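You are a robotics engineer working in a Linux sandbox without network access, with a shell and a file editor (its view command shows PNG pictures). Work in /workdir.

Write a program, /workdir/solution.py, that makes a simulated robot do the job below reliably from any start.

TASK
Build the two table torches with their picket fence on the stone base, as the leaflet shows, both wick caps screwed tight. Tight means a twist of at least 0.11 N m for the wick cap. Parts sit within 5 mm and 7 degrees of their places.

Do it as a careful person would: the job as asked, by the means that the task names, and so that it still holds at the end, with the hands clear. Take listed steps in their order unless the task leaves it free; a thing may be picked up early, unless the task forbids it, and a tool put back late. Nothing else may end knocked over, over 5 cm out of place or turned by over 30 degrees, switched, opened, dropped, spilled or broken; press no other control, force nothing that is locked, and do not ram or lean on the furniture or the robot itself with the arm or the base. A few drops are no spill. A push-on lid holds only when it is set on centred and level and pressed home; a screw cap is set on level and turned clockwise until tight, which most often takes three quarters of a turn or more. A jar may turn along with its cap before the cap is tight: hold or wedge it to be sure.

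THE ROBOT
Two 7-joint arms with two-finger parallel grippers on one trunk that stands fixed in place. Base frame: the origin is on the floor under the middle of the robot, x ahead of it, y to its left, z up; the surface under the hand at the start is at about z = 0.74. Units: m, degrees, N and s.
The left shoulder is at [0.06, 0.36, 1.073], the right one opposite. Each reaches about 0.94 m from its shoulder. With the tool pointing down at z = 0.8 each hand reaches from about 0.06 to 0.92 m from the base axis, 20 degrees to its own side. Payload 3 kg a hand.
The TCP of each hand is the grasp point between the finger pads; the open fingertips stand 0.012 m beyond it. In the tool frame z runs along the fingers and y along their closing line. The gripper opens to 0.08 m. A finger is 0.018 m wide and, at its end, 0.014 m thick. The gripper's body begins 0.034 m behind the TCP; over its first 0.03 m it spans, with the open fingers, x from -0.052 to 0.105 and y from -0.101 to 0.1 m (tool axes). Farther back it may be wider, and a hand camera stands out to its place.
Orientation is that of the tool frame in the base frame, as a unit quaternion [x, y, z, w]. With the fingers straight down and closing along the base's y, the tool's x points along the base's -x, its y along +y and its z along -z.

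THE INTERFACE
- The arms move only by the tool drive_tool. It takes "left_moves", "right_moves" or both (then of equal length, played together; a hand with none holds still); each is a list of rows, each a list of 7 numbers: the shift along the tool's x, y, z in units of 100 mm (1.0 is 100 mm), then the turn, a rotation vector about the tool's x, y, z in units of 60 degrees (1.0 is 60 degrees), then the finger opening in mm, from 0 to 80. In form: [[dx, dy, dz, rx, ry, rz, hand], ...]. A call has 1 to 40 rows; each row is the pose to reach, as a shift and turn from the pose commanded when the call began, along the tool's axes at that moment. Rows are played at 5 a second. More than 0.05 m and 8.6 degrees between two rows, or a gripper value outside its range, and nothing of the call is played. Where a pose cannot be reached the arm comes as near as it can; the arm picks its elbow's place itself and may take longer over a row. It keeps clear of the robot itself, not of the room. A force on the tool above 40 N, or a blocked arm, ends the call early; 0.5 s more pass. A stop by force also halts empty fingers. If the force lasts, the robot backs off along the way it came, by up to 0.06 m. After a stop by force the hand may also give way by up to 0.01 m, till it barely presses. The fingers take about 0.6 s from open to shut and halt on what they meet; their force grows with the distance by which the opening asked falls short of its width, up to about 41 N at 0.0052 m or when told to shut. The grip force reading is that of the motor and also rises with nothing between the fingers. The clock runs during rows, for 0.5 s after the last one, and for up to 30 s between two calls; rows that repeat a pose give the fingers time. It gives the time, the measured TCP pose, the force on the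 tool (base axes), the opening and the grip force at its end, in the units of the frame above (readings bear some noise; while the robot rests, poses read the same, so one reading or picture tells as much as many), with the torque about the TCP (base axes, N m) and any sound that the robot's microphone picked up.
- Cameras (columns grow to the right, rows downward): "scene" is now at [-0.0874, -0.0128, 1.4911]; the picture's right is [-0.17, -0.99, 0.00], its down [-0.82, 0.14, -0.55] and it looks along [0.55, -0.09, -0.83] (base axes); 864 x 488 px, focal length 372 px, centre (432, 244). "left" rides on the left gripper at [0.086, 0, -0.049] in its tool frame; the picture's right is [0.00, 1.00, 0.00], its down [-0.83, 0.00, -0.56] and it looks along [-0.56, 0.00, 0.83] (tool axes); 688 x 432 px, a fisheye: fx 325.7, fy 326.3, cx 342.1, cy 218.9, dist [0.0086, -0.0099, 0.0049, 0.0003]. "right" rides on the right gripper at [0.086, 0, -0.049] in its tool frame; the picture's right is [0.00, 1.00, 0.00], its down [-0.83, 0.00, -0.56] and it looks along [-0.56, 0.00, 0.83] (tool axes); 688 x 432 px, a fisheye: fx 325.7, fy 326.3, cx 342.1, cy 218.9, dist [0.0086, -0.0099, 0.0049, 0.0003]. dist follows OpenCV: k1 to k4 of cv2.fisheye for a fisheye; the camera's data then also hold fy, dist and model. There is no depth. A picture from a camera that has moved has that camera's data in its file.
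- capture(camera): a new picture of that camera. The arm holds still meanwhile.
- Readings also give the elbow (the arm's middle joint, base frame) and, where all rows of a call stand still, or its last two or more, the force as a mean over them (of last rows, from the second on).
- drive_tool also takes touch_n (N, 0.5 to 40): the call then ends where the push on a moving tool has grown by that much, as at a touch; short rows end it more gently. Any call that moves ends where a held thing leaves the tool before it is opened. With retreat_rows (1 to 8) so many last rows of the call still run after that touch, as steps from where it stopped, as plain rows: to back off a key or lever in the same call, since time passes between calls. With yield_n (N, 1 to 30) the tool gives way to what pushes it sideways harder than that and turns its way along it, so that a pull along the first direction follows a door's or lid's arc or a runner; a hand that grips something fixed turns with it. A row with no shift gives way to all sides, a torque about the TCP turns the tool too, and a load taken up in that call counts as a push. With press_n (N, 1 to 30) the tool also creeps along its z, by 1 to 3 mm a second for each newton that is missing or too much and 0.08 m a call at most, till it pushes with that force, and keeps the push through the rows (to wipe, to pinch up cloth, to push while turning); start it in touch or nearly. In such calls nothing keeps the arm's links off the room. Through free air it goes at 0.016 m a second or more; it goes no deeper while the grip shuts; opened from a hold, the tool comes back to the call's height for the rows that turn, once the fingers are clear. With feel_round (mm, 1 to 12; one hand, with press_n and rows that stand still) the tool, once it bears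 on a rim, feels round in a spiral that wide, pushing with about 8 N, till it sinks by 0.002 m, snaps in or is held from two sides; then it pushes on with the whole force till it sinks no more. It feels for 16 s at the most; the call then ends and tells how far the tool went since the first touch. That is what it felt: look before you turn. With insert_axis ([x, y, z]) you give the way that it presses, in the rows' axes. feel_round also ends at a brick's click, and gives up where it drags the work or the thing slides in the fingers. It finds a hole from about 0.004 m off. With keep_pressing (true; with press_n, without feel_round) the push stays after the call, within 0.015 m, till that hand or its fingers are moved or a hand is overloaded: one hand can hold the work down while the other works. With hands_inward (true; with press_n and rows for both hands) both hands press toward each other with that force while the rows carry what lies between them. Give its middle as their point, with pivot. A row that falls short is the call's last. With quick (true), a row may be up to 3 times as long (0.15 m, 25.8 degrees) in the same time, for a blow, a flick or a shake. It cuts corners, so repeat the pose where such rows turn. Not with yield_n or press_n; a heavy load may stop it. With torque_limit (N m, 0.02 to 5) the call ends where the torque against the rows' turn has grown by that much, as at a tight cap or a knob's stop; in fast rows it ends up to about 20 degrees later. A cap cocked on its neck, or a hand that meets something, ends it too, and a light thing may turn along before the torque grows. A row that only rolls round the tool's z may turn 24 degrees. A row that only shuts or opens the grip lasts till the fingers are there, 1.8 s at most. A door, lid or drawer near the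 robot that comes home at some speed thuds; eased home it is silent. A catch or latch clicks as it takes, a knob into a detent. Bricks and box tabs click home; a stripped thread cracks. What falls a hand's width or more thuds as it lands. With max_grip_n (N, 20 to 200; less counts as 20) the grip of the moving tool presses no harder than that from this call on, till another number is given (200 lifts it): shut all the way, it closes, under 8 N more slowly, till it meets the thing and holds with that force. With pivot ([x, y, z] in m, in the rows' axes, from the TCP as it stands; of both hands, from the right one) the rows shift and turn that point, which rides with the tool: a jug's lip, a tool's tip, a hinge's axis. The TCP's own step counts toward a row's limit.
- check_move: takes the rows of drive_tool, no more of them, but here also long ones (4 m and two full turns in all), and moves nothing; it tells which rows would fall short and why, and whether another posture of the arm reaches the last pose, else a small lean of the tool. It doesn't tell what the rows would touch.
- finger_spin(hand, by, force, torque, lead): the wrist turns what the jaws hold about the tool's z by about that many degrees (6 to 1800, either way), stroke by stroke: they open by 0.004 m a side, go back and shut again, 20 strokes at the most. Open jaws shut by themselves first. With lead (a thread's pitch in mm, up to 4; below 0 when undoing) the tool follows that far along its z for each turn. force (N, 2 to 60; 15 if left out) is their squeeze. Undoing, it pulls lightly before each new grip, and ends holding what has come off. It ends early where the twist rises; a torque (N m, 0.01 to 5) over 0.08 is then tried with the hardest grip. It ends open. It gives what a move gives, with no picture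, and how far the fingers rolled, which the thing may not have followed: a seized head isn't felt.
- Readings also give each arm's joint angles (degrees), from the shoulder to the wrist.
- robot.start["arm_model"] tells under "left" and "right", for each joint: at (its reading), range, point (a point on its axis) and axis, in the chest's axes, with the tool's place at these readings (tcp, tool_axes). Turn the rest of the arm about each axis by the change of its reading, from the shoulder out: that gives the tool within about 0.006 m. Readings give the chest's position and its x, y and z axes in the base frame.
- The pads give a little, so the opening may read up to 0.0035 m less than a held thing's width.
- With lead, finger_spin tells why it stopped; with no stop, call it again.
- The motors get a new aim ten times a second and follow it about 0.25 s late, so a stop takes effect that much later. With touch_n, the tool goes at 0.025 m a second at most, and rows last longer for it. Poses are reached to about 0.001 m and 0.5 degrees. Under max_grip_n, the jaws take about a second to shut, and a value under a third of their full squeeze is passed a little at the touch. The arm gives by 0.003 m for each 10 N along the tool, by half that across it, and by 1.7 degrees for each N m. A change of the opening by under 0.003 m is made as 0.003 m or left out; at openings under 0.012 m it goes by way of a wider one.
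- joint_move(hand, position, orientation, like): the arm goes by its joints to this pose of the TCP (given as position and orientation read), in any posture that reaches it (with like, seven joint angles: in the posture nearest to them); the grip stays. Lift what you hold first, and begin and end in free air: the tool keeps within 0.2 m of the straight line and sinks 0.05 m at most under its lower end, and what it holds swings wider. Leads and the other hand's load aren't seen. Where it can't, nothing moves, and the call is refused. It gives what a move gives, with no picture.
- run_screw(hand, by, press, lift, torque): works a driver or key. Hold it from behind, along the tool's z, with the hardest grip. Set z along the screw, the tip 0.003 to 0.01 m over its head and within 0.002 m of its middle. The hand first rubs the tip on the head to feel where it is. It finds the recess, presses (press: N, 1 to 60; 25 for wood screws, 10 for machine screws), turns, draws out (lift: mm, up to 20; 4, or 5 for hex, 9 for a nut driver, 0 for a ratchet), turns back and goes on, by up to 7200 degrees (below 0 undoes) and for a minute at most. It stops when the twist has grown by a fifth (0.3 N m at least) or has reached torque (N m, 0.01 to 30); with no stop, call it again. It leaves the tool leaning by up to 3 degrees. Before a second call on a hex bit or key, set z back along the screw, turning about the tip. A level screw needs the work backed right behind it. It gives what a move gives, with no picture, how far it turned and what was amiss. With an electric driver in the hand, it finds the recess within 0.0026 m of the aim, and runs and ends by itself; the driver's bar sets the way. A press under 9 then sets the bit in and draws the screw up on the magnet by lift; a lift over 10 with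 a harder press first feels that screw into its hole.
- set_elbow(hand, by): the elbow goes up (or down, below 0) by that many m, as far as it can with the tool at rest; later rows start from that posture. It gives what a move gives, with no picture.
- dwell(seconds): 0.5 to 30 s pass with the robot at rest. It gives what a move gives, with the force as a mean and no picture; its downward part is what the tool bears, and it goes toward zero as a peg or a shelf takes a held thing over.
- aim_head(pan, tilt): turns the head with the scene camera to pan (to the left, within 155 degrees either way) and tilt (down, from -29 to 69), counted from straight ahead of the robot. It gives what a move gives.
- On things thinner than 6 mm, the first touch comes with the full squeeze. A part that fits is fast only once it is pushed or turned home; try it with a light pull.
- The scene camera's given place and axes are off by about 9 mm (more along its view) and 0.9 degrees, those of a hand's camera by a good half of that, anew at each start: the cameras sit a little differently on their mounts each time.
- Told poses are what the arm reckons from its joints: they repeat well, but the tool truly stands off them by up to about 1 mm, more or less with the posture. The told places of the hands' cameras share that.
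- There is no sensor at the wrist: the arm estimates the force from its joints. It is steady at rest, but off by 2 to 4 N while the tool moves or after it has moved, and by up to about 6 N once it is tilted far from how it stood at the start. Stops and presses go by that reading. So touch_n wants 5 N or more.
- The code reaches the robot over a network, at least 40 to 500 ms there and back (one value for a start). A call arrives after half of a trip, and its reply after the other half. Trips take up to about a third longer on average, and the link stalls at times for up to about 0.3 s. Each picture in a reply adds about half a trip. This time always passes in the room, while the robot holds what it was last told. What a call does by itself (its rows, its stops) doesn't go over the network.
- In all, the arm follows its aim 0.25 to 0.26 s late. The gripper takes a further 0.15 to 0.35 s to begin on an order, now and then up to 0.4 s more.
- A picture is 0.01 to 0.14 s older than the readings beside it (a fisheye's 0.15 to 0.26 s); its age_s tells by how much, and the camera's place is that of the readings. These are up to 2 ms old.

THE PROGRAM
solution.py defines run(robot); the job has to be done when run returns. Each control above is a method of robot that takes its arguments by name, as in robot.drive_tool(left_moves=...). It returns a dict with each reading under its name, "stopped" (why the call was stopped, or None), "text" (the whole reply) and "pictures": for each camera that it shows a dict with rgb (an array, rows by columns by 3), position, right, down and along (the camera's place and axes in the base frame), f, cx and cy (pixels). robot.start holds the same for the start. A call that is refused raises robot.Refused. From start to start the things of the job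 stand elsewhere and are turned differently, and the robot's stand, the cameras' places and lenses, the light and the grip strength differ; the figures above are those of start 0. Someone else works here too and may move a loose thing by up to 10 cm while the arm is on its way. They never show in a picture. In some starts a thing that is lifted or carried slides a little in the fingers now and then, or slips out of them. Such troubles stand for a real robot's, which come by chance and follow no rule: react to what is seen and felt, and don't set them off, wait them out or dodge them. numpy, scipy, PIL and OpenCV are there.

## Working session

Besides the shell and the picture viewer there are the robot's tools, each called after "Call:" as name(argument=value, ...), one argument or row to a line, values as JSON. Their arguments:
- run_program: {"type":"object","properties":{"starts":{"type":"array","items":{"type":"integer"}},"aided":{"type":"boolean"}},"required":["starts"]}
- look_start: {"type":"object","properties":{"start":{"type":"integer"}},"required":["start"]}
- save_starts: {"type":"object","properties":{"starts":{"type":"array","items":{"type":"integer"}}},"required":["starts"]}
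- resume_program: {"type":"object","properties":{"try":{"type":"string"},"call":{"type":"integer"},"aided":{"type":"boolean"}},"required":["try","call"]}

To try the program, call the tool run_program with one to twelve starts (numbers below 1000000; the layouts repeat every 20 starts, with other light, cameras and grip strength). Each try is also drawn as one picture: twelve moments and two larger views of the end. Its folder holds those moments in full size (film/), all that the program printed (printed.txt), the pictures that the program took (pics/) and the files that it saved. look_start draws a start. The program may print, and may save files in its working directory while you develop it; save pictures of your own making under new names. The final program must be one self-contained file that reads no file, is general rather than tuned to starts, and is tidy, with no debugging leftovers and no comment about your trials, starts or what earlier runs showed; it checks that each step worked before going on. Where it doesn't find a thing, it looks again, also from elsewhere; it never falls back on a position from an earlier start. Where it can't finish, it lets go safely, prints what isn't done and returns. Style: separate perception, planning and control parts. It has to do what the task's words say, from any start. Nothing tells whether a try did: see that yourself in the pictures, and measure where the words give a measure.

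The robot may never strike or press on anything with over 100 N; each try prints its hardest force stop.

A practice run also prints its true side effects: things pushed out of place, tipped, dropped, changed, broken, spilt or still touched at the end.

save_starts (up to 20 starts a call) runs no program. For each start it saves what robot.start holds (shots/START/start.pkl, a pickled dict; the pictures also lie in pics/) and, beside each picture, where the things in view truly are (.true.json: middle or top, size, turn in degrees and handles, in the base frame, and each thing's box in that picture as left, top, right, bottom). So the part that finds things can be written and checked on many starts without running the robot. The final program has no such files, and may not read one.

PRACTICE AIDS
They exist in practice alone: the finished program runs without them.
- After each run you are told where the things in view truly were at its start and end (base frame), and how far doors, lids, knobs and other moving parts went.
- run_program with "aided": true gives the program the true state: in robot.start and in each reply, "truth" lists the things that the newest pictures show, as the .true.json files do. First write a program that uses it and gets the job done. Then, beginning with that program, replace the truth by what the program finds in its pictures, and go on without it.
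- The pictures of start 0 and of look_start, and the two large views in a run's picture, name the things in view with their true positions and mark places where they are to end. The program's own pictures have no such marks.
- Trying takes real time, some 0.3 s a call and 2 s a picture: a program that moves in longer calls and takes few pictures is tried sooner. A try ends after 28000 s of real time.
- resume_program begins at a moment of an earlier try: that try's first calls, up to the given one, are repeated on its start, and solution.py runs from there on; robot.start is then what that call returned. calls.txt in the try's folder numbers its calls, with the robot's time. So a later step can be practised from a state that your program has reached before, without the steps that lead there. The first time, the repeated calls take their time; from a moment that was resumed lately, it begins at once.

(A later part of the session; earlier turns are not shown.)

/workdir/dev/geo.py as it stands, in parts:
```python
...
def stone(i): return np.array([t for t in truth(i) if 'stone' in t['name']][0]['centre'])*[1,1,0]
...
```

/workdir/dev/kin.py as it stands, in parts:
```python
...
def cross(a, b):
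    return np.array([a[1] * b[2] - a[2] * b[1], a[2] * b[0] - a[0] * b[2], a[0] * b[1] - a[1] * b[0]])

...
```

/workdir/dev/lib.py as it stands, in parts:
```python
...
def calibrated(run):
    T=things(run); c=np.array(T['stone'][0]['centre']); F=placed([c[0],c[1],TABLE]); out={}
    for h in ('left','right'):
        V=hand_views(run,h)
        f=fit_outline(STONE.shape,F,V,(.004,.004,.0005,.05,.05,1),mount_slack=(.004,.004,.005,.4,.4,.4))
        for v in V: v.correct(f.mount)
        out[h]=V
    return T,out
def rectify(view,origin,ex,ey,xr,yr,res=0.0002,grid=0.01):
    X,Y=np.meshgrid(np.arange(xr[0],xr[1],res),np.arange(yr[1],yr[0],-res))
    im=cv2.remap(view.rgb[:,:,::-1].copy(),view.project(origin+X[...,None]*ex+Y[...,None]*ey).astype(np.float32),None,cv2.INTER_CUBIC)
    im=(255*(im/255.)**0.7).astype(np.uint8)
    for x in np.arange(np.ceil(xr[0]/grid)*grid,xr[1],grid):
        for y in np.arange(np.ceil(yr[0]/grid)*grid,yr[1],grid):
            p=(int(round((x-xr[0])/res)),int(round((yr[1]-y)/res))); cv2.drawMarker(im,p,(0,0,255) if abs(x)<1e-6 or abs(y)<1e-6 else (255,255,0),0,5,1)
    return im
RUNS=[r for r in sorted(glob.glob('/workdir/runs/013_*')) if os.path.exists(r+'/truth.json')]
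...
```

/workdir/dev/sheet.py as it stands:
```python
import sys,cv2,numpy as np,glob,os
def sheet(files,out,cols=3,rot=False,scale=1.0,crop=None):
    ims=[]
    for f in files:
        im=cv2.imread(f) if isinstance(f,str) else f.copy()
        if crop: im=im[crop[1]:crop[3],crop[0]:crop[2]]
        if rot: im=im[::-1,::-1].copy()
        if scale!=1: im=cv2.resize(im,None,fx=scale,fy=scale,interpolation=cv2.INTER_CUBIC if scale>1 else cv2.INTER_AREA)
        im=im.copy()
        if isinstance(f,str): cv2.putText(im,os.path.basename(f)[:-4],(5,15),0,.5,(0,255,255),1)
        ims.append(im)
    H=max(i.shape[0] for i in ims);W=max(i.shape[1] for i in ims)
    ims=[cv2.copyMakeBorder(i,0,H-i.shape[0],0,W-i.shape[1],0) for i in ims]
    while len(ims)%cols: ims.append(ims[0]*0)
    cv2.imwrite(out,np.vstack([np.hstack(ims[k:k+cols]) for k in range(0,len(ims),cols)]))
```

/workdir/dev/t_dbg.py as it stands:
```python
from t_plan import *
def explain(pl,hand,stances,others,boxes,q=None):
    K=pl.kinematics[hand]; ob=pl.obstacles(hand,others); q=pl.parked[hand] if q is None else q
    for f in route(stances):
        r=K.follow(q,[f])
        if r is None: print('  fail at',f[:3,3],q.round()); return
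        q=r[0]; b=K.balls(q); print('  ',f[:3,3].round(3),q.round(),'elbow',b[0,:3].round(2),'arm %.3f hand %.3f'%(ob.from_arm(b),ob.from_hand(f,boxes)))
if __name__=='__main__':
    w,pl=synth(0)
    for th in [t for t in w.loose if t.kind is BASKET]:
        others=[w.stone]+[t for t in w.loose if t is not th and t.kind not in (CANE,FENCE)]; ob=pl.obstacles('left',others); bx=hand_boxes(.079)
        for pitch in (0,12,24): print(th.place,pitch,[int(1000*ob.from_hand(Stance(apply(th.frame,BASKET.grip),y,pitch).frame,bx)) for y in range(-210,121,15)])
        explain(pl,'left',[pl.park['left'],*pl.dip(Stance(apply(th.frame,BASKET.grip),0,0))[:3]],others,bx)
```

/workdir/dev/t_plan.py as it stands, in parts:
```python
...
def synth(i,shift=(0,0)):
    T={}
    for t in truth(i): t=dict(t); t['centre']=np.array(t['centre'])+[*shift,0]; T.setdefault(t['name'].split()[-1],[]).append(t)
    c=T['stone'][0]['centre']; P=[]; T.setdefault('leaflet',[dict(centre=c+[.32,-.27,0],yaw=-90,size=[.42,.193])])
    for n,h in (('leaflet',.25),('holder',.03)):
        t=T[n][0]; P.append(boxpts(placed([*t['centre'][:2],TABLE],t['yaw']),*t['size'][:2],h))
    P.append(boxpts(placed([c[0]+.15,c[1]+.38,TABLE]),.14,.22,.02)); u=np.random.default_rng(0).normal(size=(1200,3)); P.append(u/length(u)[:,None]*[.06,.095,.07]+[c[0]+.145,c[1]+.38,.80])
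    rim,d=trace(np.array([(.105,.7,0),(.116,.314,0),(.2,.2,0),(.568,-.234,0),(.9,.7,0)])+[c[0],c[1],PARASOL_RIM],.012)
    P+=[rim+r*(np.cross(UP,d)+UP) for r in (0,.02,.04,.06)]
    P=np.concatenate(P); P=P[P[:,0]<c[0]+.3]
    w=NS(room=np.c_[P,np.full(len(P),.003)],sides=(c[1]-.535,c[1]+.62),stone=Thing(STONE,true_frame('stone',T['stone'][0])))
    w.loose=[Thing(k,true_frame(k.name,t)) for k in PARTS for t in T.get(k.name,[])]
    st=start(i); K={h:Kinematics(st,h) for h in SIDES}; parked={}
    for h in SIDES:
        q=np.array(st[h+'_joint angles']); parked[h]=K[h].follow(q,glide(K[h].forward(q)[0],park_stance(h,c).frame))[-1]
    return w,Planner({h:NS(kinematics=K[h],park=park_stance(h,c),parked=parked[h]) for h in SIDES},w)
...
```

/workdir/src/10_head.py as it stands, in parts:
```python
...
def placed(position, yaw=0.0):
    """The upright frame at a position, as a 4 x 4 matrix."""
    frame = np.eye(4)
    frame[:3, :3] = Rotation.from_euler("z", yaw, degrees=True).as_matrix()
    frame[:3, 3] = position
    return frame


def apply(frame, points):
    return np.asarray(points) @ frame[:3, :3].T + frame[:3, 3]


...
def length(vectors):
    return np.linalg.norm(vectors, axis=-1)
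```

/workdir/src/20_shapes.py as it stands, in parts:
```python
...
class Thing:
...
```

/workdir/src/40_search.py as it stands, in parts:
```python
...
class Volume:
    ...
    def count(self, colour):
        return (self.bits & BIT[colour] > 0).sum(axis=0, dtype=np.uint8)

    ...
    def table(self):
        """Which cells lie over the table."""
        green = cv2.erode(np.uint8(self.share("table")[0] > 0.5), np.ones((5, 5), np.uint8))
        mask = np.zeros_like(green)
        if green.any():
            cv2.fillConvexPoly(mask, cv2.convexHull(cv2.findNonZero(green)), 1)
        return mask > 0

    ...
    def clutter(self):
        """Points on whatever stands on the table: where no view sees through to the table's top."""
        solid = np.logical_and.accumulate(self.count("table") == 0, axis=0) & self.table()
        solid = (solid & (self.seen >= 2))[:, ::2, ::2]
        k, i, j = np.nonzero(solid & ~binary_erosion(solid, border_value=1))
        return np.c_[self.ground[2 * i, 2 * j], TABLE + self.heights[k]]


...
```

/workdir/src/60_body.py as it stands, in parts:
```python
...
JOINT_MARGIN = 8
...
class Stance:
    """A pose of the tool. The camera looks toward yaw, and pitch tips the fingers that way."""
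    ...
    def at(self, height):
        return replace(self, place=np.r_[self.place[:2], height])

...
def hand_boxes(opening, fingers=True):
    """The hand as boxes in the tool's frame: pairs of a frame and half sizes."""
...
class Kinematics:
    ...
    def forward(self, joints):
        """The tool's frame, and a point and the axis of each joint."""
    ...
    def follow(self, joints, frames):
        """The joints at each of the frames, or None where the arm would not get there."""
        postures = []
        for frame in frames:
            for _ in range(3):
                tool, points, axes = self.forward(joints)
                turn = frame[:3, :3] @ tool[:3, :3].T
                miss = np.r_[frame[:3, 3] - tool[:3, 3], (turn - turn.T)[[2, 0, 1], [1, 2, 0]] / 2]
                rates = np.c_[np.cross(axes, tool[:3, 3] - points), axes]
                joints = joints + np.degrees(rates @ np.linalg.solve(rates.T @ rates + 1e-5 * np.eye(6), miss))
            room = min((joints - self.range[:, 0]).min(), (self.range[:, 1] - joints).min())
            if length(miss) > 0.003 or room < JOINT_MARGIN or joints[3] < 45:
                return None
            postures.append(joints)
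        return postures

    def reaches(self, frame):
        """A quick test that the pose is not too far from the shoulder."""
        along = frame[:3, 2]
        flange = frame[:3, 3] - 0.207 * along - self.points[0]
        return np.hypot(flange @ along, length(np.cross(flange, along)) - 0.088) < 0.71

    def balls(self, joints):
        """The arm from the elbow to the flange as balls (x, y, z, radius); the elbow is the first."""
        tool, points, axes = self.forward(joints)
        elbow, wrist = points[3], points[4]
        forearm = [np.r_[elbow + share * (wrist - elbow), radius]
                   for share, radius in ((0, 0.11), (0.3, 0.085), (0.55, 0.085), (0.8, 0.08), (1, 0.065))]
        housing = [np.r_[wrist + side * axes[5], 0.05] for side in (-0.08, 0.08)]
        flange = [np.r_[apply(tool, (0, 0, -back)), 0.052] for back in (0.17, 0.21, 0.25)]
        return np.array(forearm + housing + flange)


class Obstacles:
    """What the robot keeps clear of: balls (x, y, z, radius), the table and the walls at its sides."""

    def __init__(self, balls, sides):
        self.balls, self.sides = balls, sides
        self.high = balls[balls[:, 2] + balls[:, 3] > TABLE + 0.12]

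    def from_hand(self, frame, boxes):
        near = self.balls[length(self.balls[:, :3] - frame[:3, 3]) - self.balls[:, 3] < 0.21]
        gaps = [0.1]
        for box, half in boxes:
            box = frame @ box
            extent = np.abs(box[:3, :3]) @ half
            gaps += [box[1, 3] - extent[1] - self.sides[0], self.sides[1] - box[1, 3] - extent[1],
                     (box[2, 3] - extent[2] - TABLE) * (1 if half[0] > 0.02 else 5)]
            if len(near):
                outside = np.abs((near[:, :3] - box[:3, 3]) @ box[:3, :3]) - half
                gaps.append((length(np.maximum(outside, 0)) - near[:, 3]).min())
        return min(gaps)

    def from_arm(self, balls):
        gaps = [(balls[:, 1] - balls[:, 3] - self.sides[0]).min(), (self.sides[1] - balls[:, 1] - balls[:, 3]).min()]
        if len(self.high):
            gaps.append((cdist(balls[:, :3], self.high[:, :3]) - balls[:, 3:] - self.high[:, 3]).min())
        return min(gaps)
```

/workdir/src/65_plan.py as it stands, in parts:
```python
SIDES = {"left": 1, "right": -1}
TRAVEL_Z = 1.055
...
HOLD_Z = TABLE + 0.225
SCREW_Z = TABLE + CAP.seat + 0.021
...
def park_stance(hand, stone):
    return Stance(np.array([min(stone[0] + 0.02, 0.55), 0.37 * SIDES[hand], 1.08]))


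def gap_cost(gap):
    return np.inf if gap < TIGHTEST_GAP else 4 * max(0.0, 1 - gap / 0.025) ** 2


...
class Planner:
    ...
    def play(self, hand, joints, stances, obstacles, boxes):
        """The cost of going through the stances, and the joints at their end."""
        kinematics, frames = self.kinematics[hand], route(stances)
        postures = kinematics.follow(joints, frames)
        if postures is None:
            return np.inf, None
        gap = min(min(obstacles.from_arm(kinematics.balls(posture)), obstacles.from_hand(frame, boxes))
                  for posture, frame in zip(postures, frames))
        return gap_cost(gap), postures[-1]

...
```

```bash
cd /workdir/dev; (python3 t_plan.py 0 1 2 3 4 5 6 7 8 9 > /tmp/p1.txt &  python3 t_plan.py 10 11 12 13 14 15 16 17 18 19 > /tmp/p2.txt; wait); cat /tmp/p1.txt /tmp/p2.txt | awk '/^start/ || /NONE/ || /None/ || !/pitch   0/ || /cost [2-9]/ || /via (1|.1|..1)/' | cut -c1-130
```

```text
start 0 [ 0.45 -0.02] 9 [  1. -24.  -2. 142.  -1.  62.  -1.]
     fence [-0.13  0.09]  left pitch   0 yaw  -76  -90 cost 4.00 via 000 0.2s
    basket [-0.13  0.3 ]  left pitch -24 yaw    0    0 cost 1.58 via 000 3.7s
    basket [0.09 0.24]  left pitch  12 yaw   15   15 cost 2.12 via 000 2.3s
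  canister [-0.07 -0.27] right pitch -12 yaw    0    0 cost 0.96 via 000 1.4s
       cap [-0.09 -0.39] right pitch -12 yaw    0    0 cost 1.05 via 000 0.6s  screw ('right', 90, -30) 0.7s
start 1 [0.45 0.03] 9 [  4. -25.  -5. 142.  -3.  62.   1.]
     fence [-0.15  0.01] NONE 0.2s
    basket [-0.14  0.26]  left pitch -24 yaw    0  -15 cost 1.64 via 000 3.3s
  canister [-0.03 -0.18]  left pitch -12 yaw  -60    0 cost 2.02 via 000 5.7s
       cap [ 0.06 -0.25] right pitch   0 yaw    0  225 cost 1.70 via 001 10.1s  screw None 0.7s
start 2 [0.6  0.03] 9 [  1. -10.  -2. 129.  -0.  61.  -1.]
     fence [-0.1   0.01]  left pitch   0 yaw  -86  -90 cost 4.14 via 000 0.1s
  canister [-0.06 -0.23] right pitch   0 yaw  -15    0 cost 2.29 via 000 16.8s
  canister [-0.07 -0.34] right pitch  12 yaw  -15  -45 cost 2.32 via 000 14.1s
       cap [ 0.01 -0.22] right pitch   0 yaw  -45    0 cost 2.45 via 000 13.3s  screw ('left', -90, 30) 0.7s
       cap [ 0.1  -0.24] right pitch   0 yaw    0  225 cost 2.20 via 001 9.9s  screw ('right', 90, -30) 0.7s
start 3 [ 0.5  -0.02] 9 [  1. -15.  -2. 134.  -1.  61.  -1.]
     fence [-0.12  0.02] NONE 0.2s
    basket [-0.11  0.32]  left pitch -12 yaw   30    0 cost 1.10 via 000 1.0s
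       cap [-0.18 -0.32] right pitch -24 yaw    0    0 cost 1.60 via 000 3.0s  screw ('left', -90, 30) 0.7s
start 4 [0.6  0.03] 9 [  0. -10.  -1. 129.  -0.  61.  -1.]
     fence [-0.13 -0.13] NONE 0.3s
  canister [0.17 0.07]  left pitch   0 yaw    0  -15 cost 1.82 via 100 2.3s
  canister [ 0.07 -0.24] right pitch   0 yaw    0  225 cost 2.25 via 001 14.2s
       cap [-0.11 -0.34] right pitch  12 yaw  -15  -45 cost 1.32 via 000 5.2s  screw ('right', 90, -30) 0.7s
start 5 [ 0.45 -0.02] 9 [  4. -25.  -5. 142.  -2.  62.   1.]
      cane [0.12 0.21]  left pitch  12 yaw   45    0 cost 2.85 via 000 0.5s
     fence [-0.13  0.  ]  left pitch   0 yaw  -83  -90 cost 4.06 via 000 0.2s
       cap [ 0.1  -0.14] NONE 0.8s  screw ('left', -90, 30) 0.6s
       cap [-0.06 -0.31] right pitch -12 yaw    0    0 cost 0.95 via 000 1.3s  screw ('right', 90, -30) 0.7s
start 6 [0.6  0.03] 9 [  1. -10.  -2. 129.  -0.  61.  -1.]
     fence [-0.12 -0.05]  left pitch   0 yaw  -84  -90 cost 4.10 via 000 0.2s
  canister [-0.05 -0.25] right pitch   0 yaw  -15    0 cost 2.31 via 000 17.5s
       cap [ 0.03 -0.26] right pitch   0 yaw    0    0 cost 2.59 via 000 8.0s  screw ('left', -90, 30) 0.8s
       cap [-0.09 -0.34] right pitch  12 yaw  -15  -45 cost 1.83 via 000 10.5s  screw ('right', 75, -45) 0.7s
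start 7 [ 0.55 -0.02] 9 [  8. -10.  -9. 129.  -2.  61.   0.]
     fence [-0.17  0.  ] right pitch   0 yaw   84   90 cost 4.05 via 000 0.1s
start 8 [0.55 0.03] 9 [  2. -10.  -3. 129.  -1.  61.  -1.]
     fence [-0.14 -0.12]  left pitch   0 yaw  -97  -90 cost 4.15 via 000 0.2s
  canister [ 0.03 -0.26] right pitch   0 yaw  -15    0 cost 2.56 via 000 12.1s
  canister [-0.17 -0.3 ]  left pitch  24 yaw  -45    0 cost 2.12 via 000 11.9s
       cap [-0.09 -0.26] right pitch  12 yaw  -15  -45 cost 1.75 via 000 8.8s  screw ('left', -90, 30) 0.7s
       cap [-0.05 -0.32] right pitch  12 yaw  -15  -45 cost 1.95 via 000 14.1s  screw ('right', 90, -30) 1.0s
start 9 [0.5  0.03] 9 [  8. -16.  -9. 134.  -3.  61.   1.]
     fence [-0.14 -0.12]  left pitch   0 yaw -115  -90 cost 4.22 via 000 0.3s
    basket [-0.1   0.32]  left pitch -12 yaw    0  -15 cost 1.02 via 000 0.8s
  canister [ 0.1  -0.19] right pitch   0 yaw    0  225 cost 2.05 via 001 5.5s
  canister [-0.03 -0.4 ] right pitch   0 yaw  -75  -60 cost 6.10 via 000 11.5s
       cap [0.12 0.02] NONE 2.0s  screw ('left', -90, 30) 0.7s
       cap [-0.04 -0.29] right pitch   0 yaw  -15  -15 cost 3.05 via 000 17.4s  screw ('right', 90, -30) 0.7s
start 10 [0.5  0.03] 9 [  1. -15.  -2. 134.  -1.  61.  -1.]
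     fence [-0.13  0.02]  left pitch   0 yaw  -83  -90 cost 4.02 via 000 0.1s
    basket [-0.15  0.21]  left pitch -12 yaw    0    0 cost 1.00 via 000 1.3s
  canister [ 0.07 -0.2 ] right pitch   0 yaw  -15  225 cost 1.66 via 001 5.6s
  canister [-0.01 -0.4 ] right pitch   0 yaw  -15  -15 cost 4.50 via 000 15.7s
       cap [-0.03 -0.17] right pitch   0 yaw   60  225 cost 2.86 via 001 10.1s  screw ('left', -90, 30) 0.7s
start 11 [ 0.55 -0.02] 9 [  0. -10.  -1. 129.  -0.  61.  -1.]
     fence [-0.13 -0.01] right pitch   0 yaw   92   90 cost 4.04 via 000 0.2s
start 12 [0.5  0.03] 9 [  1. -15.  -2. 134.  -1.  61.  -1.]
     fence [-0.13 -0.08] NONE 0.2s
  canister [-0.05 -0.23] right pitch  12 yaw  -15  -30 cost 1.24 via 000 5.6s
  canister [-0.05 -0.41] right pitch -24 yaw   45    0 cost 5.89 via 000 9.7s
       cap [ 0.06 -0.19] right pitch   0 yaw   90  225 cost 2.63 via 001 15.4s  screw ('left', -90, 30) 0.8s
       cap [-0.04 -0.31] right pitch   0 yaw  -15  -15 cost 2.07 via 000 13.3s  screw ('right', 90, -30) 0.7s
start 13 [0.55 0.03] 9 [  1. -10.  -2. 129.  -0.  61.  -1.]
     fence [-0.12 -0.1 ]  left pitch   0 yaw -100  -90 cost 4.14 via 000 0.4s
    basket [0.12 0.08]  left pitch -12 yaw  -45  -15 cost 1.23 via 000 2.1s
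  canister [ 0.09 -0.24] right pitch   0 yaw    0  225 cost 2.28 via 001 7.0s
  canister [-0.03 -0.29] right pitch  12 yaw    0  -45 cost 2.31 via 000 16.3s
       cap [ 0.12 -0.17] right pitch  12 yaw    0  225 cost 3.06 via 001 3.2s  screw ('left', -90, 30) 0.6s
       cap [-0.03 -0.18] right pitch   0 yaw   60  225 cost 3.15 via 001 10.2s  screw ('right', 90, -30) 0.7s
start 14 [0.6  0.03] 9 [  5. -10.  -6. 129.  -1.  61.  -0.]
      cane [0.04 0.23]  left pitch  12 yaw  -15    0 cost 1.11 via 000 0.5s
     fence [-0.12 -0.12]  left pitch   0 yaw  -82  -90 cost 4.10 via 000 0.2s
  canister [ 0.01 -0.25] right pitch   0 yaw  -45    0 cost 2.63 via 000 12.7s
  canister [ 0.02 -0.33] right pitch   0 yaw  -15    0 cost 2.82 via 000 16.8s
       cap [-0.09 -0.29] right pitch  12 yaw    0  -45 cost 2.14 via 000 12.5s  screw ('left', -90, 30) 0.7s
       cap [-0.15 -0.33] right pitch   0 yaw  -15  -60 cost 2.43 via 000 14.5s  screw ('right', 90, -30) 0.7s
start 15 [ 0.55 -0.02] 9 [  1. -10.  -2. 129.  -0.  61.  -1.]
     fence [-0.13 -0.01]  left pitch   0 yaw  -82  -90 cost 4.06 via 000 0.1s
  canister [ 0.08 -0.16] right pitch -12 yaw  -15    0 cost 1.13 via 000 1.2s
start 16 [0.6  0.03] 9 [  1. -10.  -2. 129.  -0.  61.  -1.]
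     fence [-0.12 -0.04]  left pitch   0 yaw  -96  -90 cost 4.07 via 000 0.2s
  canister [ 0.   -0.21] right pitch   0 yaw  -45    0 cost 2.38 via 000 13.5s
  canister [-0.12 -0.4 ] right pitch   0 yaw  -30  -60 cost 5.06 via 000 12.4s
       cap [-0.15 -0.28] right pitch  12 yaw   15  -45 cost 1.68 via 000 10.1s  screw ('left', -90, 30) 0.7s
       cap [ 0.03 -0.32] right pitch   0 yaw  -15    0 cost 2.61 via 000 14.8s  screw ('right', 90, -30) 0.7s
start 17 [0.5  0.03] 9 [  1. -15.  -2. 134.  -1.  61.  -1.]
     fence [-0.12 -0.13] NONE 0.2s
    basket [-0.11  0.29]  left pitch -12 yaw    0    0 cost 0.97 via 000 1.2s
    basket [0.16 0.14]  left pitch  24 yaw   30   15 cost 4.72 via 000 7.2s
  canister [ 0.07 -0.31] right pitch   0 yaw    0  225 cost 2.50 via 001 7.2s
  canister [-0.06 -0.39] right pitch   0 yaw  -15  -45 cost 3.28 via 000 13.4s
       cap [ 0.04 -0.17] NONE 0.6s  screw ('left', -90, 30) 0.7s
       cap [ 0.01 -0.29] right pitch  12 yaw    0  -45 cost 1.76 via 000 11.7s  screw ('right', 90, -30) 0.7s
start 18 [ 0.75 -0.02] 9 [  0. -10.  -1. 129.  -0.  61.  -1.]
      cane [0.03 0.22]  left pitch  24 yaw    0    0 cost 1.64 via 000 0.3s
     fence [-0.11  0.01] right pitch   0 yaw   81   90 cost 4.03 via 000 0.1s
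    basket [-0.13  0.22] right pitch  12 yaw   90   15 cost 1.62 via 000 0.8s
  canister [-0.15 -0.24] right pitch  12 yaw    0    0 cost 0.96 via 000 0.4s
       cap [-0.11 -0.16] right pitch  12 yaw    0    0 cost 1.00 via 000 0.5s  screw None 0.5s
       cap [-0.03 -0.18] right pitch   0 yaw   60    0 cost 0.84 via 000 0.5s  screw None 0.4s
start 19 [0.6  0.03] 9 [  4. -10.  -5. 129.  -1.  61.  -0.]
     fence [-0.15  0.05]  left pitch   0 yaw  -94  -90 cost 4.01 via 000 0.1s
  canister [-0.08 -0.19]  left pitch  12 yaw  -90    0 cost 2.16 via 000 13.2s
  canister [ 0.09 -0.21] right pitch   0 yaw    0  225 cost 2.37 via 001 7.5s
       cap [-0.05 -0.32] right pitch  12 yaw  -15  -15 cost 2.52 via 000 13.9s  screw ('left', -90, 30) 0.7s
       cap [-0.03 -0.43] right pitch -24 yaw   60   60 cost 6.49 via 000 4.2s  screw ('right', 90, -30) 0.7s
```

```bash
cd /workdir; grep -h "yaw=-\?7[3-7]" runs/013_start{0,9,17,18}/log.txt | cut -c1-200; grep -h -B2 -A1 stopped runs/013_start*/log.txt | cut -c1-200 | head -20; cd dev; cat > t_edge.py <<'EOF'
from lib import *
ims=[]
for r in RUNS[:4]:
    T,Vs=calibrated(r); c=np.array(T['stone'][0]['centre'])*[1,1,0]+[0,0,TABLE]
    ims.append(rectify(Vs['right'][0],c,np.array([0,-1.,0]),np.array([1.,0,0]),(.45,.7),(-.25,.25),res=.001,grid=.05))
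sheet(ims,'../view/a.png',cols=4)
EOF
python3 t_edge.py; python3 - <<'EOF'
from t_dbg import *
w,pl=synth(2); th=[t for t in w.loose if t.kind is CANISTER][0]; print(th.place)
g=Stance(apply(th.frame,CANISTER.grip)); r=Stance(w.stone.place+[0,.07,CANISTER.seat+.057])
explain(pl,'right',[pl.park['right'],*pl.dip(g),*pl.dip(r),pl.park['right']],[w.stone],hand_boxes(.068))
EOF
```

```text
[14.9] J r p=[ 0.4005 -0.0398  1.0207] yaw=-75.2 z=[0.001 0.004] F=[-1.4, -0.7, -1.4] Tz=-0.21 w=0.08 g=0.0 j=[23, -11, 20, 138, 5, 52, 115] e=[ 0.06 -0.33  1.4 ]
[28.8] J l p=[0.4007 0.001  1.0201] yaw=75.0 z=[-0.002 -0.001] F=[-1.2, 0.1, 1.4] Tz=0.15 w=0.08 g=0.0 j=[18, -6, 28, 133, 4, 53, 119] e=[0.08 0.31 1.4 ]
[16.3] J r p=[0.4499 0.0097 1.0192] yaw=-75.5 z=[0.001 0.002] F=[1.4, 1.7, -2.5] Tz=0.08 w=0.0799 g=0.0 j=[42, 2, 1, 125, 0, 54, 119] e=[ 0.13 -0.3   1.39]
[31.2] J l p=[0.4502 0.05   1.0211] yaw=75.5 z=[-0.001  0.004] F=[-1.1, 1.5, -1.0] Tz=-0.05 w=0.0799 g=0.1 j=[25, -5, 13, 132, 1, 53, 113] e=[0.1  0.32 1.4 ]
[20.1] J r p=[0.4499 0.0098 1.0206] yaw=-75.3 z=[-0.003 -0.   ] F=[-0.4, 0.9, 0.6] Tz=-0.03 w=0.0799 g=0.2 j=[36, 2, 8, 124, 0, 54, 119] e=[ 0.13 -0.3   1.39]
[37.6] J l p=[0.4499 0.0494 1.0207] yaw=74.7 z=[-0.    -0.003] F=[0.2, -0.3, -1.1] Tz=0.01 w=0.0799 g=0.2 j=[33, -5, 6, 132, 1, 53, 113] e=[0.1  0.32 1.39]
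[14.2] J r p=[ 0.6994 -0.0403  1.0205] yaw=-75.2 z=[0.001 0.004] F=[1.8, 1.9, 0.1] Tz=-0.03 w=0.08 g=0.0 j=[35, 33, -11, 79, 7, 68, 98] e=[ 0.27 -0.24  1.29]
[28.3] J l p=[ 0.7001 -0.0001  1.0202] yaw=75.0 z=[-0.002 -0.001] F=[-1.0, -1.2, -0.2] Tz=-0.1 w=0.08 g=0.2 j=[39, 38, -14, 72, 9, 71, 100] e=[0.27 0.21 1.27]
[20.1] J r p=[0.4499 0.0098 1.0206] yaw=-75.3 z=[-0.003 -0.   ] F=[-0.4, 0.9, 0.6] Tz=-0.03 w=0.0799 g=0.2 j=[36, 2, 8, 124, 0, 54, 119] e=[ 0.13 -0.3   1.39]
[24.2] J r p=[ 0.3807 -0.2317  1.0405] yaw=-15.7 z=[-0.001  0.004] F=[-0.8, 0.2, 2.8] Tz=-0.11 w=0.0799 g=0.0 j=[31, -35, -9, 156, -6, 58, 42] e=[-0.03 -0.43  1.38]
      ['the right forearm leant on something, up to 66 N', 'stopped in row 9 (right hand): the arm was blocked (forearm on something outside)']
[27.7] J l p=[0.4599 0.3698 1.05  ] yaw=-70.3 z=[-0.005 -0.004] F=[0.4, 0.1, 0.0] Tz=0.04 w=0.0799 g=0.1 j=[25, -27, -25, 147, -13, 59, -61] e=[0.01 0.42 1.39]
--
[13.4] J r p=[ 0.4005 -0.0401  1.0207] yaw=-75.2 z=[-0.002  0.001] F=[-0.4, -0.3, -1.4] Tz=-0.04 w=0.08 g=0.0 j=[30, -10, 13, 138, 3, 52, 116] e=[ 0.07 -0.33  1.4 ]
[18.0] J r p=[ 0.315  -0.3359  1.0455] yaw=-2.9 z=[-0.004  0.008] F=[-0.5, -1.0, 0.2] Tz=0.15 w=0.08 g=0.1 j=[22, -59, -17, 168, -14, 71, 21] e=[-0.14 -0.47  1.3 ]
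      ['the right forearm leant on something, up to 78 N', 'stopped in row 9 (right hand): the arm was blocked']
[20.5] J l p=[0.4105 0.3203 1.0499] yaw=-70.2 z=[-0.003 -0.005] F=[-0.7, 0.3, 0.9] Tz=-0.04 w=0.08 g=0.1 j=[24, -35, -17, 154, -11, 60, -55] e=[-0.04  0.43  1.38]
--
[16.3] J r p=[0.4499 0.0097 1.0192] yaw=-75.5 z=[0.001 0.002] F=[1.4, 1.7, -2.5] Tz=0.08 w=0.0799 g=0.0 j=[42, 2, 1, 125, 0, 54, 119] e=[ 0.13 -0.3   1.39]
[20.5] J r p=[ 0.3865 -0.2044  1.032 ] yaw=-21.3 z=[-0.007 -0.005] F=[0.4, 0.5, -0.2] Tz=0.05 w=0.0799 g=0.1 j=[39, -31, -14, 154, -8, 57, 54] e=[-0.   -0.43  1.39]
      ['the right forearm leant on something, up to 188 N', 'stopped in row 8 (right hand): the arm was blocked (forearm on something outside)']
[23.3] J l p=[0.4601 0.3697 1.0497] yaw=-70.2 z=[ 0.002 -0.001] F=[-1.7, -0.3, -0.4] Tz=-0.05 w=0.0799 g=0.1 j=[17, -26, -17, 147, -9, 58, -65] e=[0.   0.4  1.39]
[ 0.54  -0.204  0.74 ]
   [ 0.548 -0.328  1.074] [  3. -10.   1. 130.   0.  60.   4.] elbow [ 0.09 -0.36  1.4 ] arm 0.037 hand 0.075
   [ 0.545 -0.287  1.068] [  5.  -9.   3. 130.   1.  60.   8.] elbow [ 0.09 -0.35  1.4 ] arm 0.043 hand 0.100
   [ 0.542 -0.246  1.061] [  7.  -8.   6. 129.   1.  59.  13.] elbow [ 0.09 -0.35  1.4 ] arm 0.048 hand 0.100
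   [ 0.54  -0.204  1.055] [  9.  -6.   9. 128.   1.  58.  17.] elbow [ 0.1  -0.34  1.4 ] arm 0.055 hand 0.100
   [ 0.54  -0.204  1.009] [  9.  -3.   9. 132.   1.  51.  18.] elbow [ 0.12 -0.34  1.39] arm 0.058 hand 0.100
   [ 0.54  -0.204  0.964] [  9.   1.   9. 134.  -0.  44.  18.] elbow [ 0.14 -0.33  1.39] arm 0.062 hand 0.100
   [ 0.54  -0.204  0.918] [  9.   6.   9. 136.  -2.  38.  19.] elbow [ 0.17 -0.33  1.38] arm 0.066 hand 0.100
   [ 0.54  -0.204  0.873] [  9.  12.   8. 137.  -3.  31.  20.] elbow [ 0.2  -0.32  1.36] arm 0.071 hand 0.100
   [ 0.54  -0.204  0.827] [ 10.  19.   8. 136.  -6.  25.  22.] elbow [ 0.23 -0.32  1.35] arm 0.076 hand 0.074
   [ 0.54  -0.204  0.797] [ 11.  23.   7. 135.  -7.  22.  23.] elbow [ 0.25 -0.31  1.33] arm 0.081 hand 0.056
   [ 0.54  -0.204  0.84 ] [  9.  17.   8. 136.  -5.  27.  22.] elbow [ 0.23 -0.32  1.35] arm 0.074 hand 0.082
   [ 0.54  -0.204  0.883] [  8.  11.   9. 137.  -3.  33.  20.] elbow [ 0.2  -0.33  1.37] arm 0.069 hand 0.100
   [ 0.54  -0.204  0.926] [  8.   5.  10. 136.  -1.  39.  19.] elbow [ 0.17 -0.33  1.38] arm 0.065 hand 0.100
   [ 0.54  -0.204  0.969] [  8.   1.  10. 134.  -0.  45.  18.] elbow [ 0.14 -0.33  1.39] arm 0.061 hand 0.100
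   [ 0.54  -0.204  1.012] [  8.  -3.  10. 132.   1.  52.  17.] elbow [ 0.12 -0.34  1.39] arm 0.058 hand 0.100
   [ 0.54  -0.204  1.055] [  8.  -6.  10. 128.   1.  58.  17.] elbow [ 0.1  -0.34  1.4 ] arm 0.056 hand 0.100
   [ 0.549 -0.161  1.055] [  9.  -2.  13. 124.   1.  59.  22.] elbow [ 0.12 -0.33  1.39] arm 0.064 hand 0.100
   [ 0.557 -0.117  1.055] [ 11.   2.  15. 119.  -1.  59.  26.] elbow [ 0.14 -0.32  1.39] arm 0.074 hand 0.100
   [ 0.566 -0.074  1.055] [ 13.   7.  17. 113.  -2.  61.  31.] elbow [ 0.17 -0.31  1.38] arm 0.085 hand 0.100
   [ 0.574 -0.03   1.055] [ 16.  12.  18. 106.  -4.  63.  35.] elbow [ 0.19 -0.3   1.37] arm 0.099 hand 0.100
   [0.583 0.013 1.055] [19. 18. 19. 98. -6. 65. 40.] elbow [ 0.21 -0.28  1.35] arm 0.116 hand 0.100
   [0.591 0.057 1.055] [22. 24. 20. 89. -9. 68. 43.] elbow [ 0.24 -0.26  1.33] arm 0.136 hand 0.100
   [0.6   0.1   1.055] [ 26.  32.  20.  78. -11.  72.  46.] elbow [ 0.26 -0.23  1.3 ] arm 0.100 hand 0.059
   [0.6   0.1   1.027] [ 26.  33.  19.  80. -11.  69.  46.] elbow [ 0.26 -0.23  1.3 ] arm 0.106 hand 0.059
   [0.6   0.1   0.998] [ 26.  34.  19.  83. -12.  65.  47.] elbow [ 0.26 -0.23  1.29] arm 0.115 hand 0.100
   [0.6   0.1   0.968] [ 26.  35.  19.  85. -12.  62.  47.] elbow [ 0.27 -0.23  1.28] arm 0.114 hand 0.100
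   [0.6   0.1   1.012] [ 26.  33.  19.  82. -11.  67.  47.] elbow [ 0.26 -0.23  1.29] arm 0.111 hand 0.060
   [0.6   0.1   1.055] [ 26.  32.  20.  78. -11.  72.  46.] elbow [ 0.26 -0.23  1.3 ] arm 0.100 hand 0.059
   [0.595 0.057 1.057] [22. 25. 20. 88. -9. 69. 43.] elbow [ 0.24 -0.26  1.33] arm 0.135 hand 0.100
   [0.591 0.015 1.06 ] [18. 19. 20. 96. -7. 66. 40.] elbow [ 0.22 -0.28  1.35] arm 0.116 hand 0.100
   [ 0.586 -0.028  1.062] [ 15.  14.  19. 103.  -5.  64.  36.] elbow [ 0.2  -0.3   1.36] arm 0.100 hand 0.100
   [ 0.582 -0.071  1.064] [ 12.   9.  18. 108.  -3.  63.  31.] elbow [ 0.18 -0.31  1.37] arm 0.086 hand 0.100
   [ 0.577 -0.114  1.066] [  9.   5.  17. 114.  -2.  62.  27.] elbow [ 0.16 -0.32  1.38] arm 0.075 hand 0.100
   [ 0.573 -0.156  1.069] [  7.   1.  15. 118.  -0.  61.  22.] elbow [ 0.14 -0.33  1.39] arm 0.066 hand 0.100
   [ 0.568 -0.199  1.071] [  4.  -2.  13. 121.   1.  61.  17.] elbow [ 0.13 -0.34  1.39] arm 0.059 hand 0.100
   [ 0.564 -0.242  1.073] [  2.  -5.  11. 124.   1.  61.  12.] elbow [ 0.11 -0.34  1.4 ] arm 0.052 hand 0.100
   [ 0.559 -0.285  1.075] [  0.  -7.   8. 126.   1.  61.   8.] elbow [ 0.1  -0.35  1.4 ] arm 0.047 hand 0.100
   [ 0.555 -0.327  1.078] [ -2.  -9.   5. 128.   1.  61.   3.] elbow [ 0.09 -0.35  1.4 ] arm 0.042 hand 0.076
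   [ 0.55 -0.37  1.08] [ -4. -10.   3. 129.   1.  61.  -2.] elbow [ 0.09 -0.36  1.4 ] arm 0.007 hand 0.033
```

View /workdir/view/a.png

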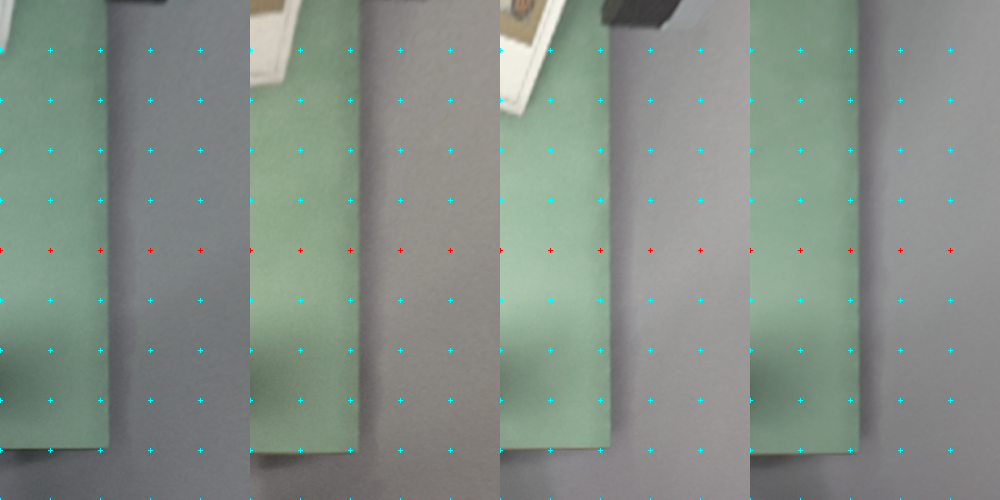

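```bash
cd /workdir; python3 - <<'EOF'
p='src/60_body.py'; s=open(p).read()
a=s.index("        postures = []\n"); b=s.index("    def reaches")
s=s[:a]+'''        postures, (low, high) = [], self.range.T
        for frame in frames:
            free = np.ones((7, 1))
            for _ in range(5):
                tool, points, axes = self.forward(joints)
                turn = frame[:3, :3] @ tool[:3, :3].T
                miss = np.r_[frame[:3, 3] - tool[:3, 3], (turn - turn.T)[[2, 0, 1], [1, 2, 0]] / 2]
                if length(miss) < 0.002:
                    break
                rates = free * np.c_[np.cross(axes, tool[:3, 3] - points), axes]
                joints = joints + np.degrees(rates @ np.linalg.solve(rates.T @ rates + 1e-5 * np.eye(6), miss))
                if not low[6] <= joints[6] <= high[6]:
                    joints[6], free[6] = np.clip(joints[6], low[6], high[6]), 0
            if length(miss) >= 0.002 or self.room(joints)[:6].min() < JOINT_MARGIN or joints[3] < 45:
                return None
            postures.append(joints)
        return postures

    def room(self, joints):
        return np.minimum(joints - self.range[:, 0], self.range[:, 1] - joints)

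'''+s[b:]
a=s.index('        """The arm from the elbow'); b=s.index("class Obstacles")
s=s[:a]+'''        """The arm from the elbow to the flange as balls (x, y, z, radius)."""
        tool, points, axes = self.forward(joints)
        elbow, wrist = points[3], points[4]
        balls = [np.r_[elbow + share * (wrist - elbow), radius]
                 for share, radius in ((0.3, 0.08), (0.55, 0.085), (0.8, 0.08), (1, 0.06))]
        for side in (-1, 1):
            balls += [np.r_[elbow + side * 0.06 * axes[3], 0.06], np.r_[wrist + side * 0.08 * axes[5], 0.05]]
        return np.array(balls + [np.r_[apply(tool, (0, 0, -back)), 0.048] for back in (0.17, 0.21, 0.25)])


'''+s[b:]
open(p,'w').write(s)
p='src/65_plan.py'; s=open(p).read()
s=s.replace("0.37 * SIDES[hand], 1.08","stone[1] + 0.35 * SIDES[hand], 1.08")
s=s.replace("        return gap_cost(gap), postures[-1]","        cramped = max(0.0, 1 - kinematics.room(np.array(postures))[:, 6].min() / JOINT_MARGIN)\n        return gap_cost(gap) + cramped, postures[-1]")
open(p,'w').write(s)
p='src/40_search.py'; s=open(p).read()
s=s.replace('''        green = cv2.erode(np.uint8(self.share("table")[0] > 0.5), np.ones((5, 5), np.uint8))
''','''        green = cv2.morphologyEx(np.uint8(self.share("table")[0] > 0.5), cv2.MORPH_OPEN, np.ones((5, 5), np.uint8))
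''')
s=s.replace("solid = np.logical_and.accumulate(self.count(\"table\") == 0, axis=0) & self.table()","solid = np.logical_and.accumulate(self.count(\"table\") == 0, axis=0)\n        solid &= binary_erosion(self.table(), iterations=3)")
open(p,'w').write(s)
p='dev/t_plan.py'; s=open(p).read()
s=s.replace("c[1]-.535","c[1]-.555")
open(p,'w').write(s)
EOF
cd dev; python3 - <<'EOF'
from t_dbg import *
w,pl=synth(18); built=[w.stone,Thing(FENCE,w.stone.frame@placed([0,0,FENCE.seat]))]+[Thing(k,w.stone.frame@placed([0,y,k.seat])) for k in (CANE,BASKET,CANISTER,CAP) for y in (-.07,.07)]
place=built[-1].place; 
for yaw in (0,):
    fw=np.array([np.cos(np.radians(yaw)), np.sin(np.radians(yaw)), 0]); hold=Stance(np.r_[place[:2], HOLD_Z] - 0.003 * fw, yaw, 90); ready=replace(hold, place=hold.place - 0.07 * fw)
    explain(pl,'right',[pl.park['right'],replace(ready.at(TRAVEL_Z), pitch=0), ready.at(TRAVEL_Z), ready,hold],built,hand_boxes(0,False))
grip = Stance(np.r_[place[:2], SCREW_Z], -120)
explain(pl,'left',[pl.park['left'],grip.at(TRAVEL_Z),grip,replace(grip,yaw=-165),replace(grip,yaw=-75)],built,hand_boxes(0,False))
EOF
```

```text
   [ 0.563 -0.328  1.078] [  2.  -8.   1. 127.   0.  61.   3.] elbow [ 0.21 -0.35  1.36] arm 0.099 hand 0.100
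   [ 0.575 -0.286  1.075] [  4.  -5.   4. 124.   0.  61.   8.] elbow [ 0.23 -0.33  1.36] arm 0.105 hand 0.100
   [ 0.588 -0.244  1.072] [  6.  -1.   6. 120.   0.  61.  12.] elbow [ 0.24 -0.32  1.36] arm 0.113 hand 0.100
   [ 0.601 -0.202  1.07 ] [  8.   3.   8. 115.  -0.  62.  17.] elbow [ 0.26 -0.3   1.35] arm 0.123 hand 0.100
   [ 0.614 -0.16   1.068] [ 10.   7.  10. 110.  -1.  63.  21.] elbow [ 0.28 -0.28  1.35] arm 0.134 hand 0.100
   [ 0.626 -0.118  1.065] [ 12.  12.  12. 104.  -3.  64.  25.] elbow [ 0.3  -0.27  1.34] arm 0.148 hand 0.100
   [ 0.639 -0.076  1.062] [15. 18. 13. 97. -4. 66. 29.] elbow [ 0.32 -0.24  1.33] arm 0.164 hand 0.100
   [ 0.652 -0.034  1.06 ] [18. 24. 13. 88. -6. 69. 32.] elbow [ 0.34 -0.22  1.31] arm 0.182 hand 0.100
   [0.664 0.008 1.057] [21. 30. 14. 78. -7. 72. 35.] elbow [ 0.36 -0.19  1.29] arm 0.152 hand 0.093
   [0.677 0.05  1.055] [25. 39. 14. 65. -9. 77. 38.] elbow [ 0.38 -0.16  1.27] arm 0.124 hand 0.084
   [0.677 0.05  1.055] [ 26.  33.  12.  76. -13.  65.  40.] elbow [ 0.36 -0.17  1.28] arm 0.121 hand 0.092
   [0.677 0.05  1.055] [ 27.  29.  11.  85. -18.  55.  45.] elbow [ 0.34 -0.18  1.29] arm 0.128 hand 0.100
   [0.677 0.05  1.055] [ 29.  26.   8.  92. -25.  45.  51.] elbow [ 0.33 -0.18  1.29] arm 0.137 hand 0.100
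   [0.677 0.05  1.055] [ 33.  24.   4.  97. -34.  37.  59.] elbow [ 0.32 -0.18  1.29] arm 0.127 hand 0.100
   [0.677 0.05  1.055] [ 37.  23.  -2. 101. -47.  30.  71.] elbow [ 0.31 -0.18  1.29] arm 0.121 hand 0.100
   [0.677 0.05  1.055] [ 42.  22.  -8. 102. -62.  26.  86.] elbow [ 0.3  -0.18  1.29] arm 0.122 hand 0.100
   [0.677 0.05  1.055] [ 48.  23. -14. 103. -79.  26. 103.] elbow [ 0.3  -0.17  1.29] arm 0.123 hand 0.100
   [0.677 0.05  1.055] [ 56.  24. -22. 103. -94.  27. 119.] elbow [ 0.29 -0.16  1.29] arm 0.125 hand 0.100
  fail at [0.677 0.05  1.055] [ 56.  24. -22. 103. -94.  27. 119.]
   [0.562 0.312 1.078] [  9.  -8.  -4. 126.  -1.  61.  -2.] elbow [0.21 0.35 1.36] arm 0.121 hand 0.100
   [0.575 0.295 1.077] [ 11.  -5.  -3. 124.  -0.  61.  -7.] elbow [0.23 0.34 1.36] arm 0.126 hand 0.100
   [0.588 0.277 1.075] [ 12.  -3.  -3. 121.  -0.  62. -13.] elbow [0.24 0.33 1.36] arm 0.131 hand 0.100
   [0.6   0.26  1.074] [ 13.   0.  -2. 118.   0.  62. -19.] elbow [0.25 0.32 1.36] arm 0.136 hand 0.100
   [0.612 0.242 1.072] [ 13.   3.  -1. 115.   0.  62. -25.] elbow [0.27 0.32 1.35] arm 0.142 hand 0.100
   [0.625 0.225 1.071] [ 14.   6.  -1. 112.   0.  63. -32.] elbow [0.28 0.31 1.35] arm 0.148 hand 0.100
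   [0.638 0.207 1.069] [ 14.   9.   0. 108.  -0.  63. -38.] elbow [0.29 0.3  1.34] arm 0.154 hand 0.100
   [0.65  0.19  1.068] [ 15.  11.   1. 104.  -0.  64. -44.] elbow [0.31 0.29 1.34] arm 0.161 hand 0.100
   [0.662 0.172 1.066] [ 15.  15.   2. 100.  -1.  65. -50.] elbow [0.32 0.28 1.33] arm 0.167 hand 0.100
   [0.675 0.155 1.064] [ 15.  18.   4.  96.  -1.  66. -56.] elbow [0.34 0.27 1.33] arm 0.174 hand 0.100
   [0.688 0.137 1.063] [ 16.  21.   5.  91.  -2.  68. -62.] elbow [0.35 0.26 1.32] arm 0.181 hand 0.100
   [0.7   0.12  1.061] [ 16.  25.   6.  86.  -3.  69. -68.] elbow [0.37 0.25 1.31] arm 0.188 hand 0.095
   [0.712 0.102 1.06 ] [ 16.  29.   7.  80.  -4.  71. -74.] elbow [0.38 0.24 1.3 ] arm 0.183 hand 0.088
   [0.725 0.085 1.058] [ 17.  33.   8.  74.  -5.  74. -80.] elbow [0.39 0.23 1.29] arm 0.177 hand 0.086
   [0.738 0.067 1.057] [ 17.  38.   9.  66.  -6.  76. -86.] elbow [0.41 0.22 1.27] arm 0.173 hand 0.084
   [0.75  0.05  1.055] [ 18.  43.  10.  57.  -7.  80. -93.] elbow [0.42 0.21 1.25] arm 0.171 hand 0.082
   [0.75  0.05  1.025] [ 18.  43.  10.  62.  -7.  76. -93.] elbow [0.42 0.21 1.24] arm 0.140 hand 0.052
   [0.75  0.05  0.994] [ 18.  44.  10.  65.  -7.  72. -92.] elbow [0.43 0.21 1.23] arm 0.110 hand 0.022
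   [0.75  0.05  0.994] [  17.   44.   11.   65.   -8.   72. -100.] elbow [0.43 0.21 1.23] arm 0.110 hand 0.022
   [0.75  0.05  0.994] [  16.   44.   13.   65.   -9.   72. -107.] elbow [0.43 0.21 1.23] arm 0.110 hand 0.022
   [0.75  0.05  0.994] [  16.   44.   14.   65.  -10.   72. -114.] elbow [0.43 0.21 1.23] arm 0.110 hand 0.022
   [0.75  0.05  0.994] [  15.   45.   15.   64.  -11.   72. -121.] elbow [0.43 0.22 1.23] arm 0.110 hand 0.022
   [0.75  0.05  0.994] [  14.   45.   16.   64.  -12.   72. -128.] elbow [0.43 0.22 1.23] arm 0.110 hand 0.022
   [0.75  0.05  0.994] [  13.   45.   17.   64.  -13.   72. -135.] elbow [0.43 0.22 1.23] arm 0.110 hand 0.022
   [0.75  0.05  0.994] [  14.   45.   16.   64.  -12.   72. -127.] elbow [0.43 0.22 1.23] arm 0.110 hand 0.022
   [0.75  0.05  0.994] [  15.   45.   15.   65.  -11.   72. -120.] elbow [0.43 0.22 1.23] arm 0.110 hand 0.022
   [0.75  0.05  0.994] [  16.   44.   13.   65.  -10.   72. -112.] elbow [0.43 0.21 1.23] arm 0.110 hand 0.022
   [0.75  0.05  0.994] [  17.   44.   12.   65.   -9.   72. -104.] elbow [0.43 0.21 1.23] arm 0.110 hand 0.022
   [0.75  0.05  0.994] [ 17.  44.  11.  65.  -8.  72. -96.] elbow [0.43 0.21 1.23] arm 0.110 hand 0.022
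   [0.75  0.05  0.994] [ 18.  44.  10.  65.  -7.  72. -89.] elbow [0.43 0.21 1.23] arm 0.110 hand 0.022
   [0.75  0.05  0.994] [ 19.  44.   8.  65.  -6.  72. -81.] elbow [0.43 0.21 1.23] arm 0.110 hand 0.022
   [0.75  0.05  0.994] [ 20.  44.   7.  65.  -5.  72. -73.] elbow [0.42 0.21 1.23] arm 0.110 hand 0.022
   [0.75  0.05  0.994] [ 21.  44.   6.  65.  -4.  72. -65.] elbow [0.42 0.2  1.23] arm 0.110 hand 0.022
   [0.75  0.05  0.994] [ 21.  44.   4.  65.  -3.  72. -58.] elbow [0.42 0.2  1.23] arm 0.110 hand 0.022
   [0.75  0.05  0.994] [ 22.  44.   3.  65.  -2.  72. -50.] elbow [0.42 0.2  1.23] arm 0.110 hand 0.022
```

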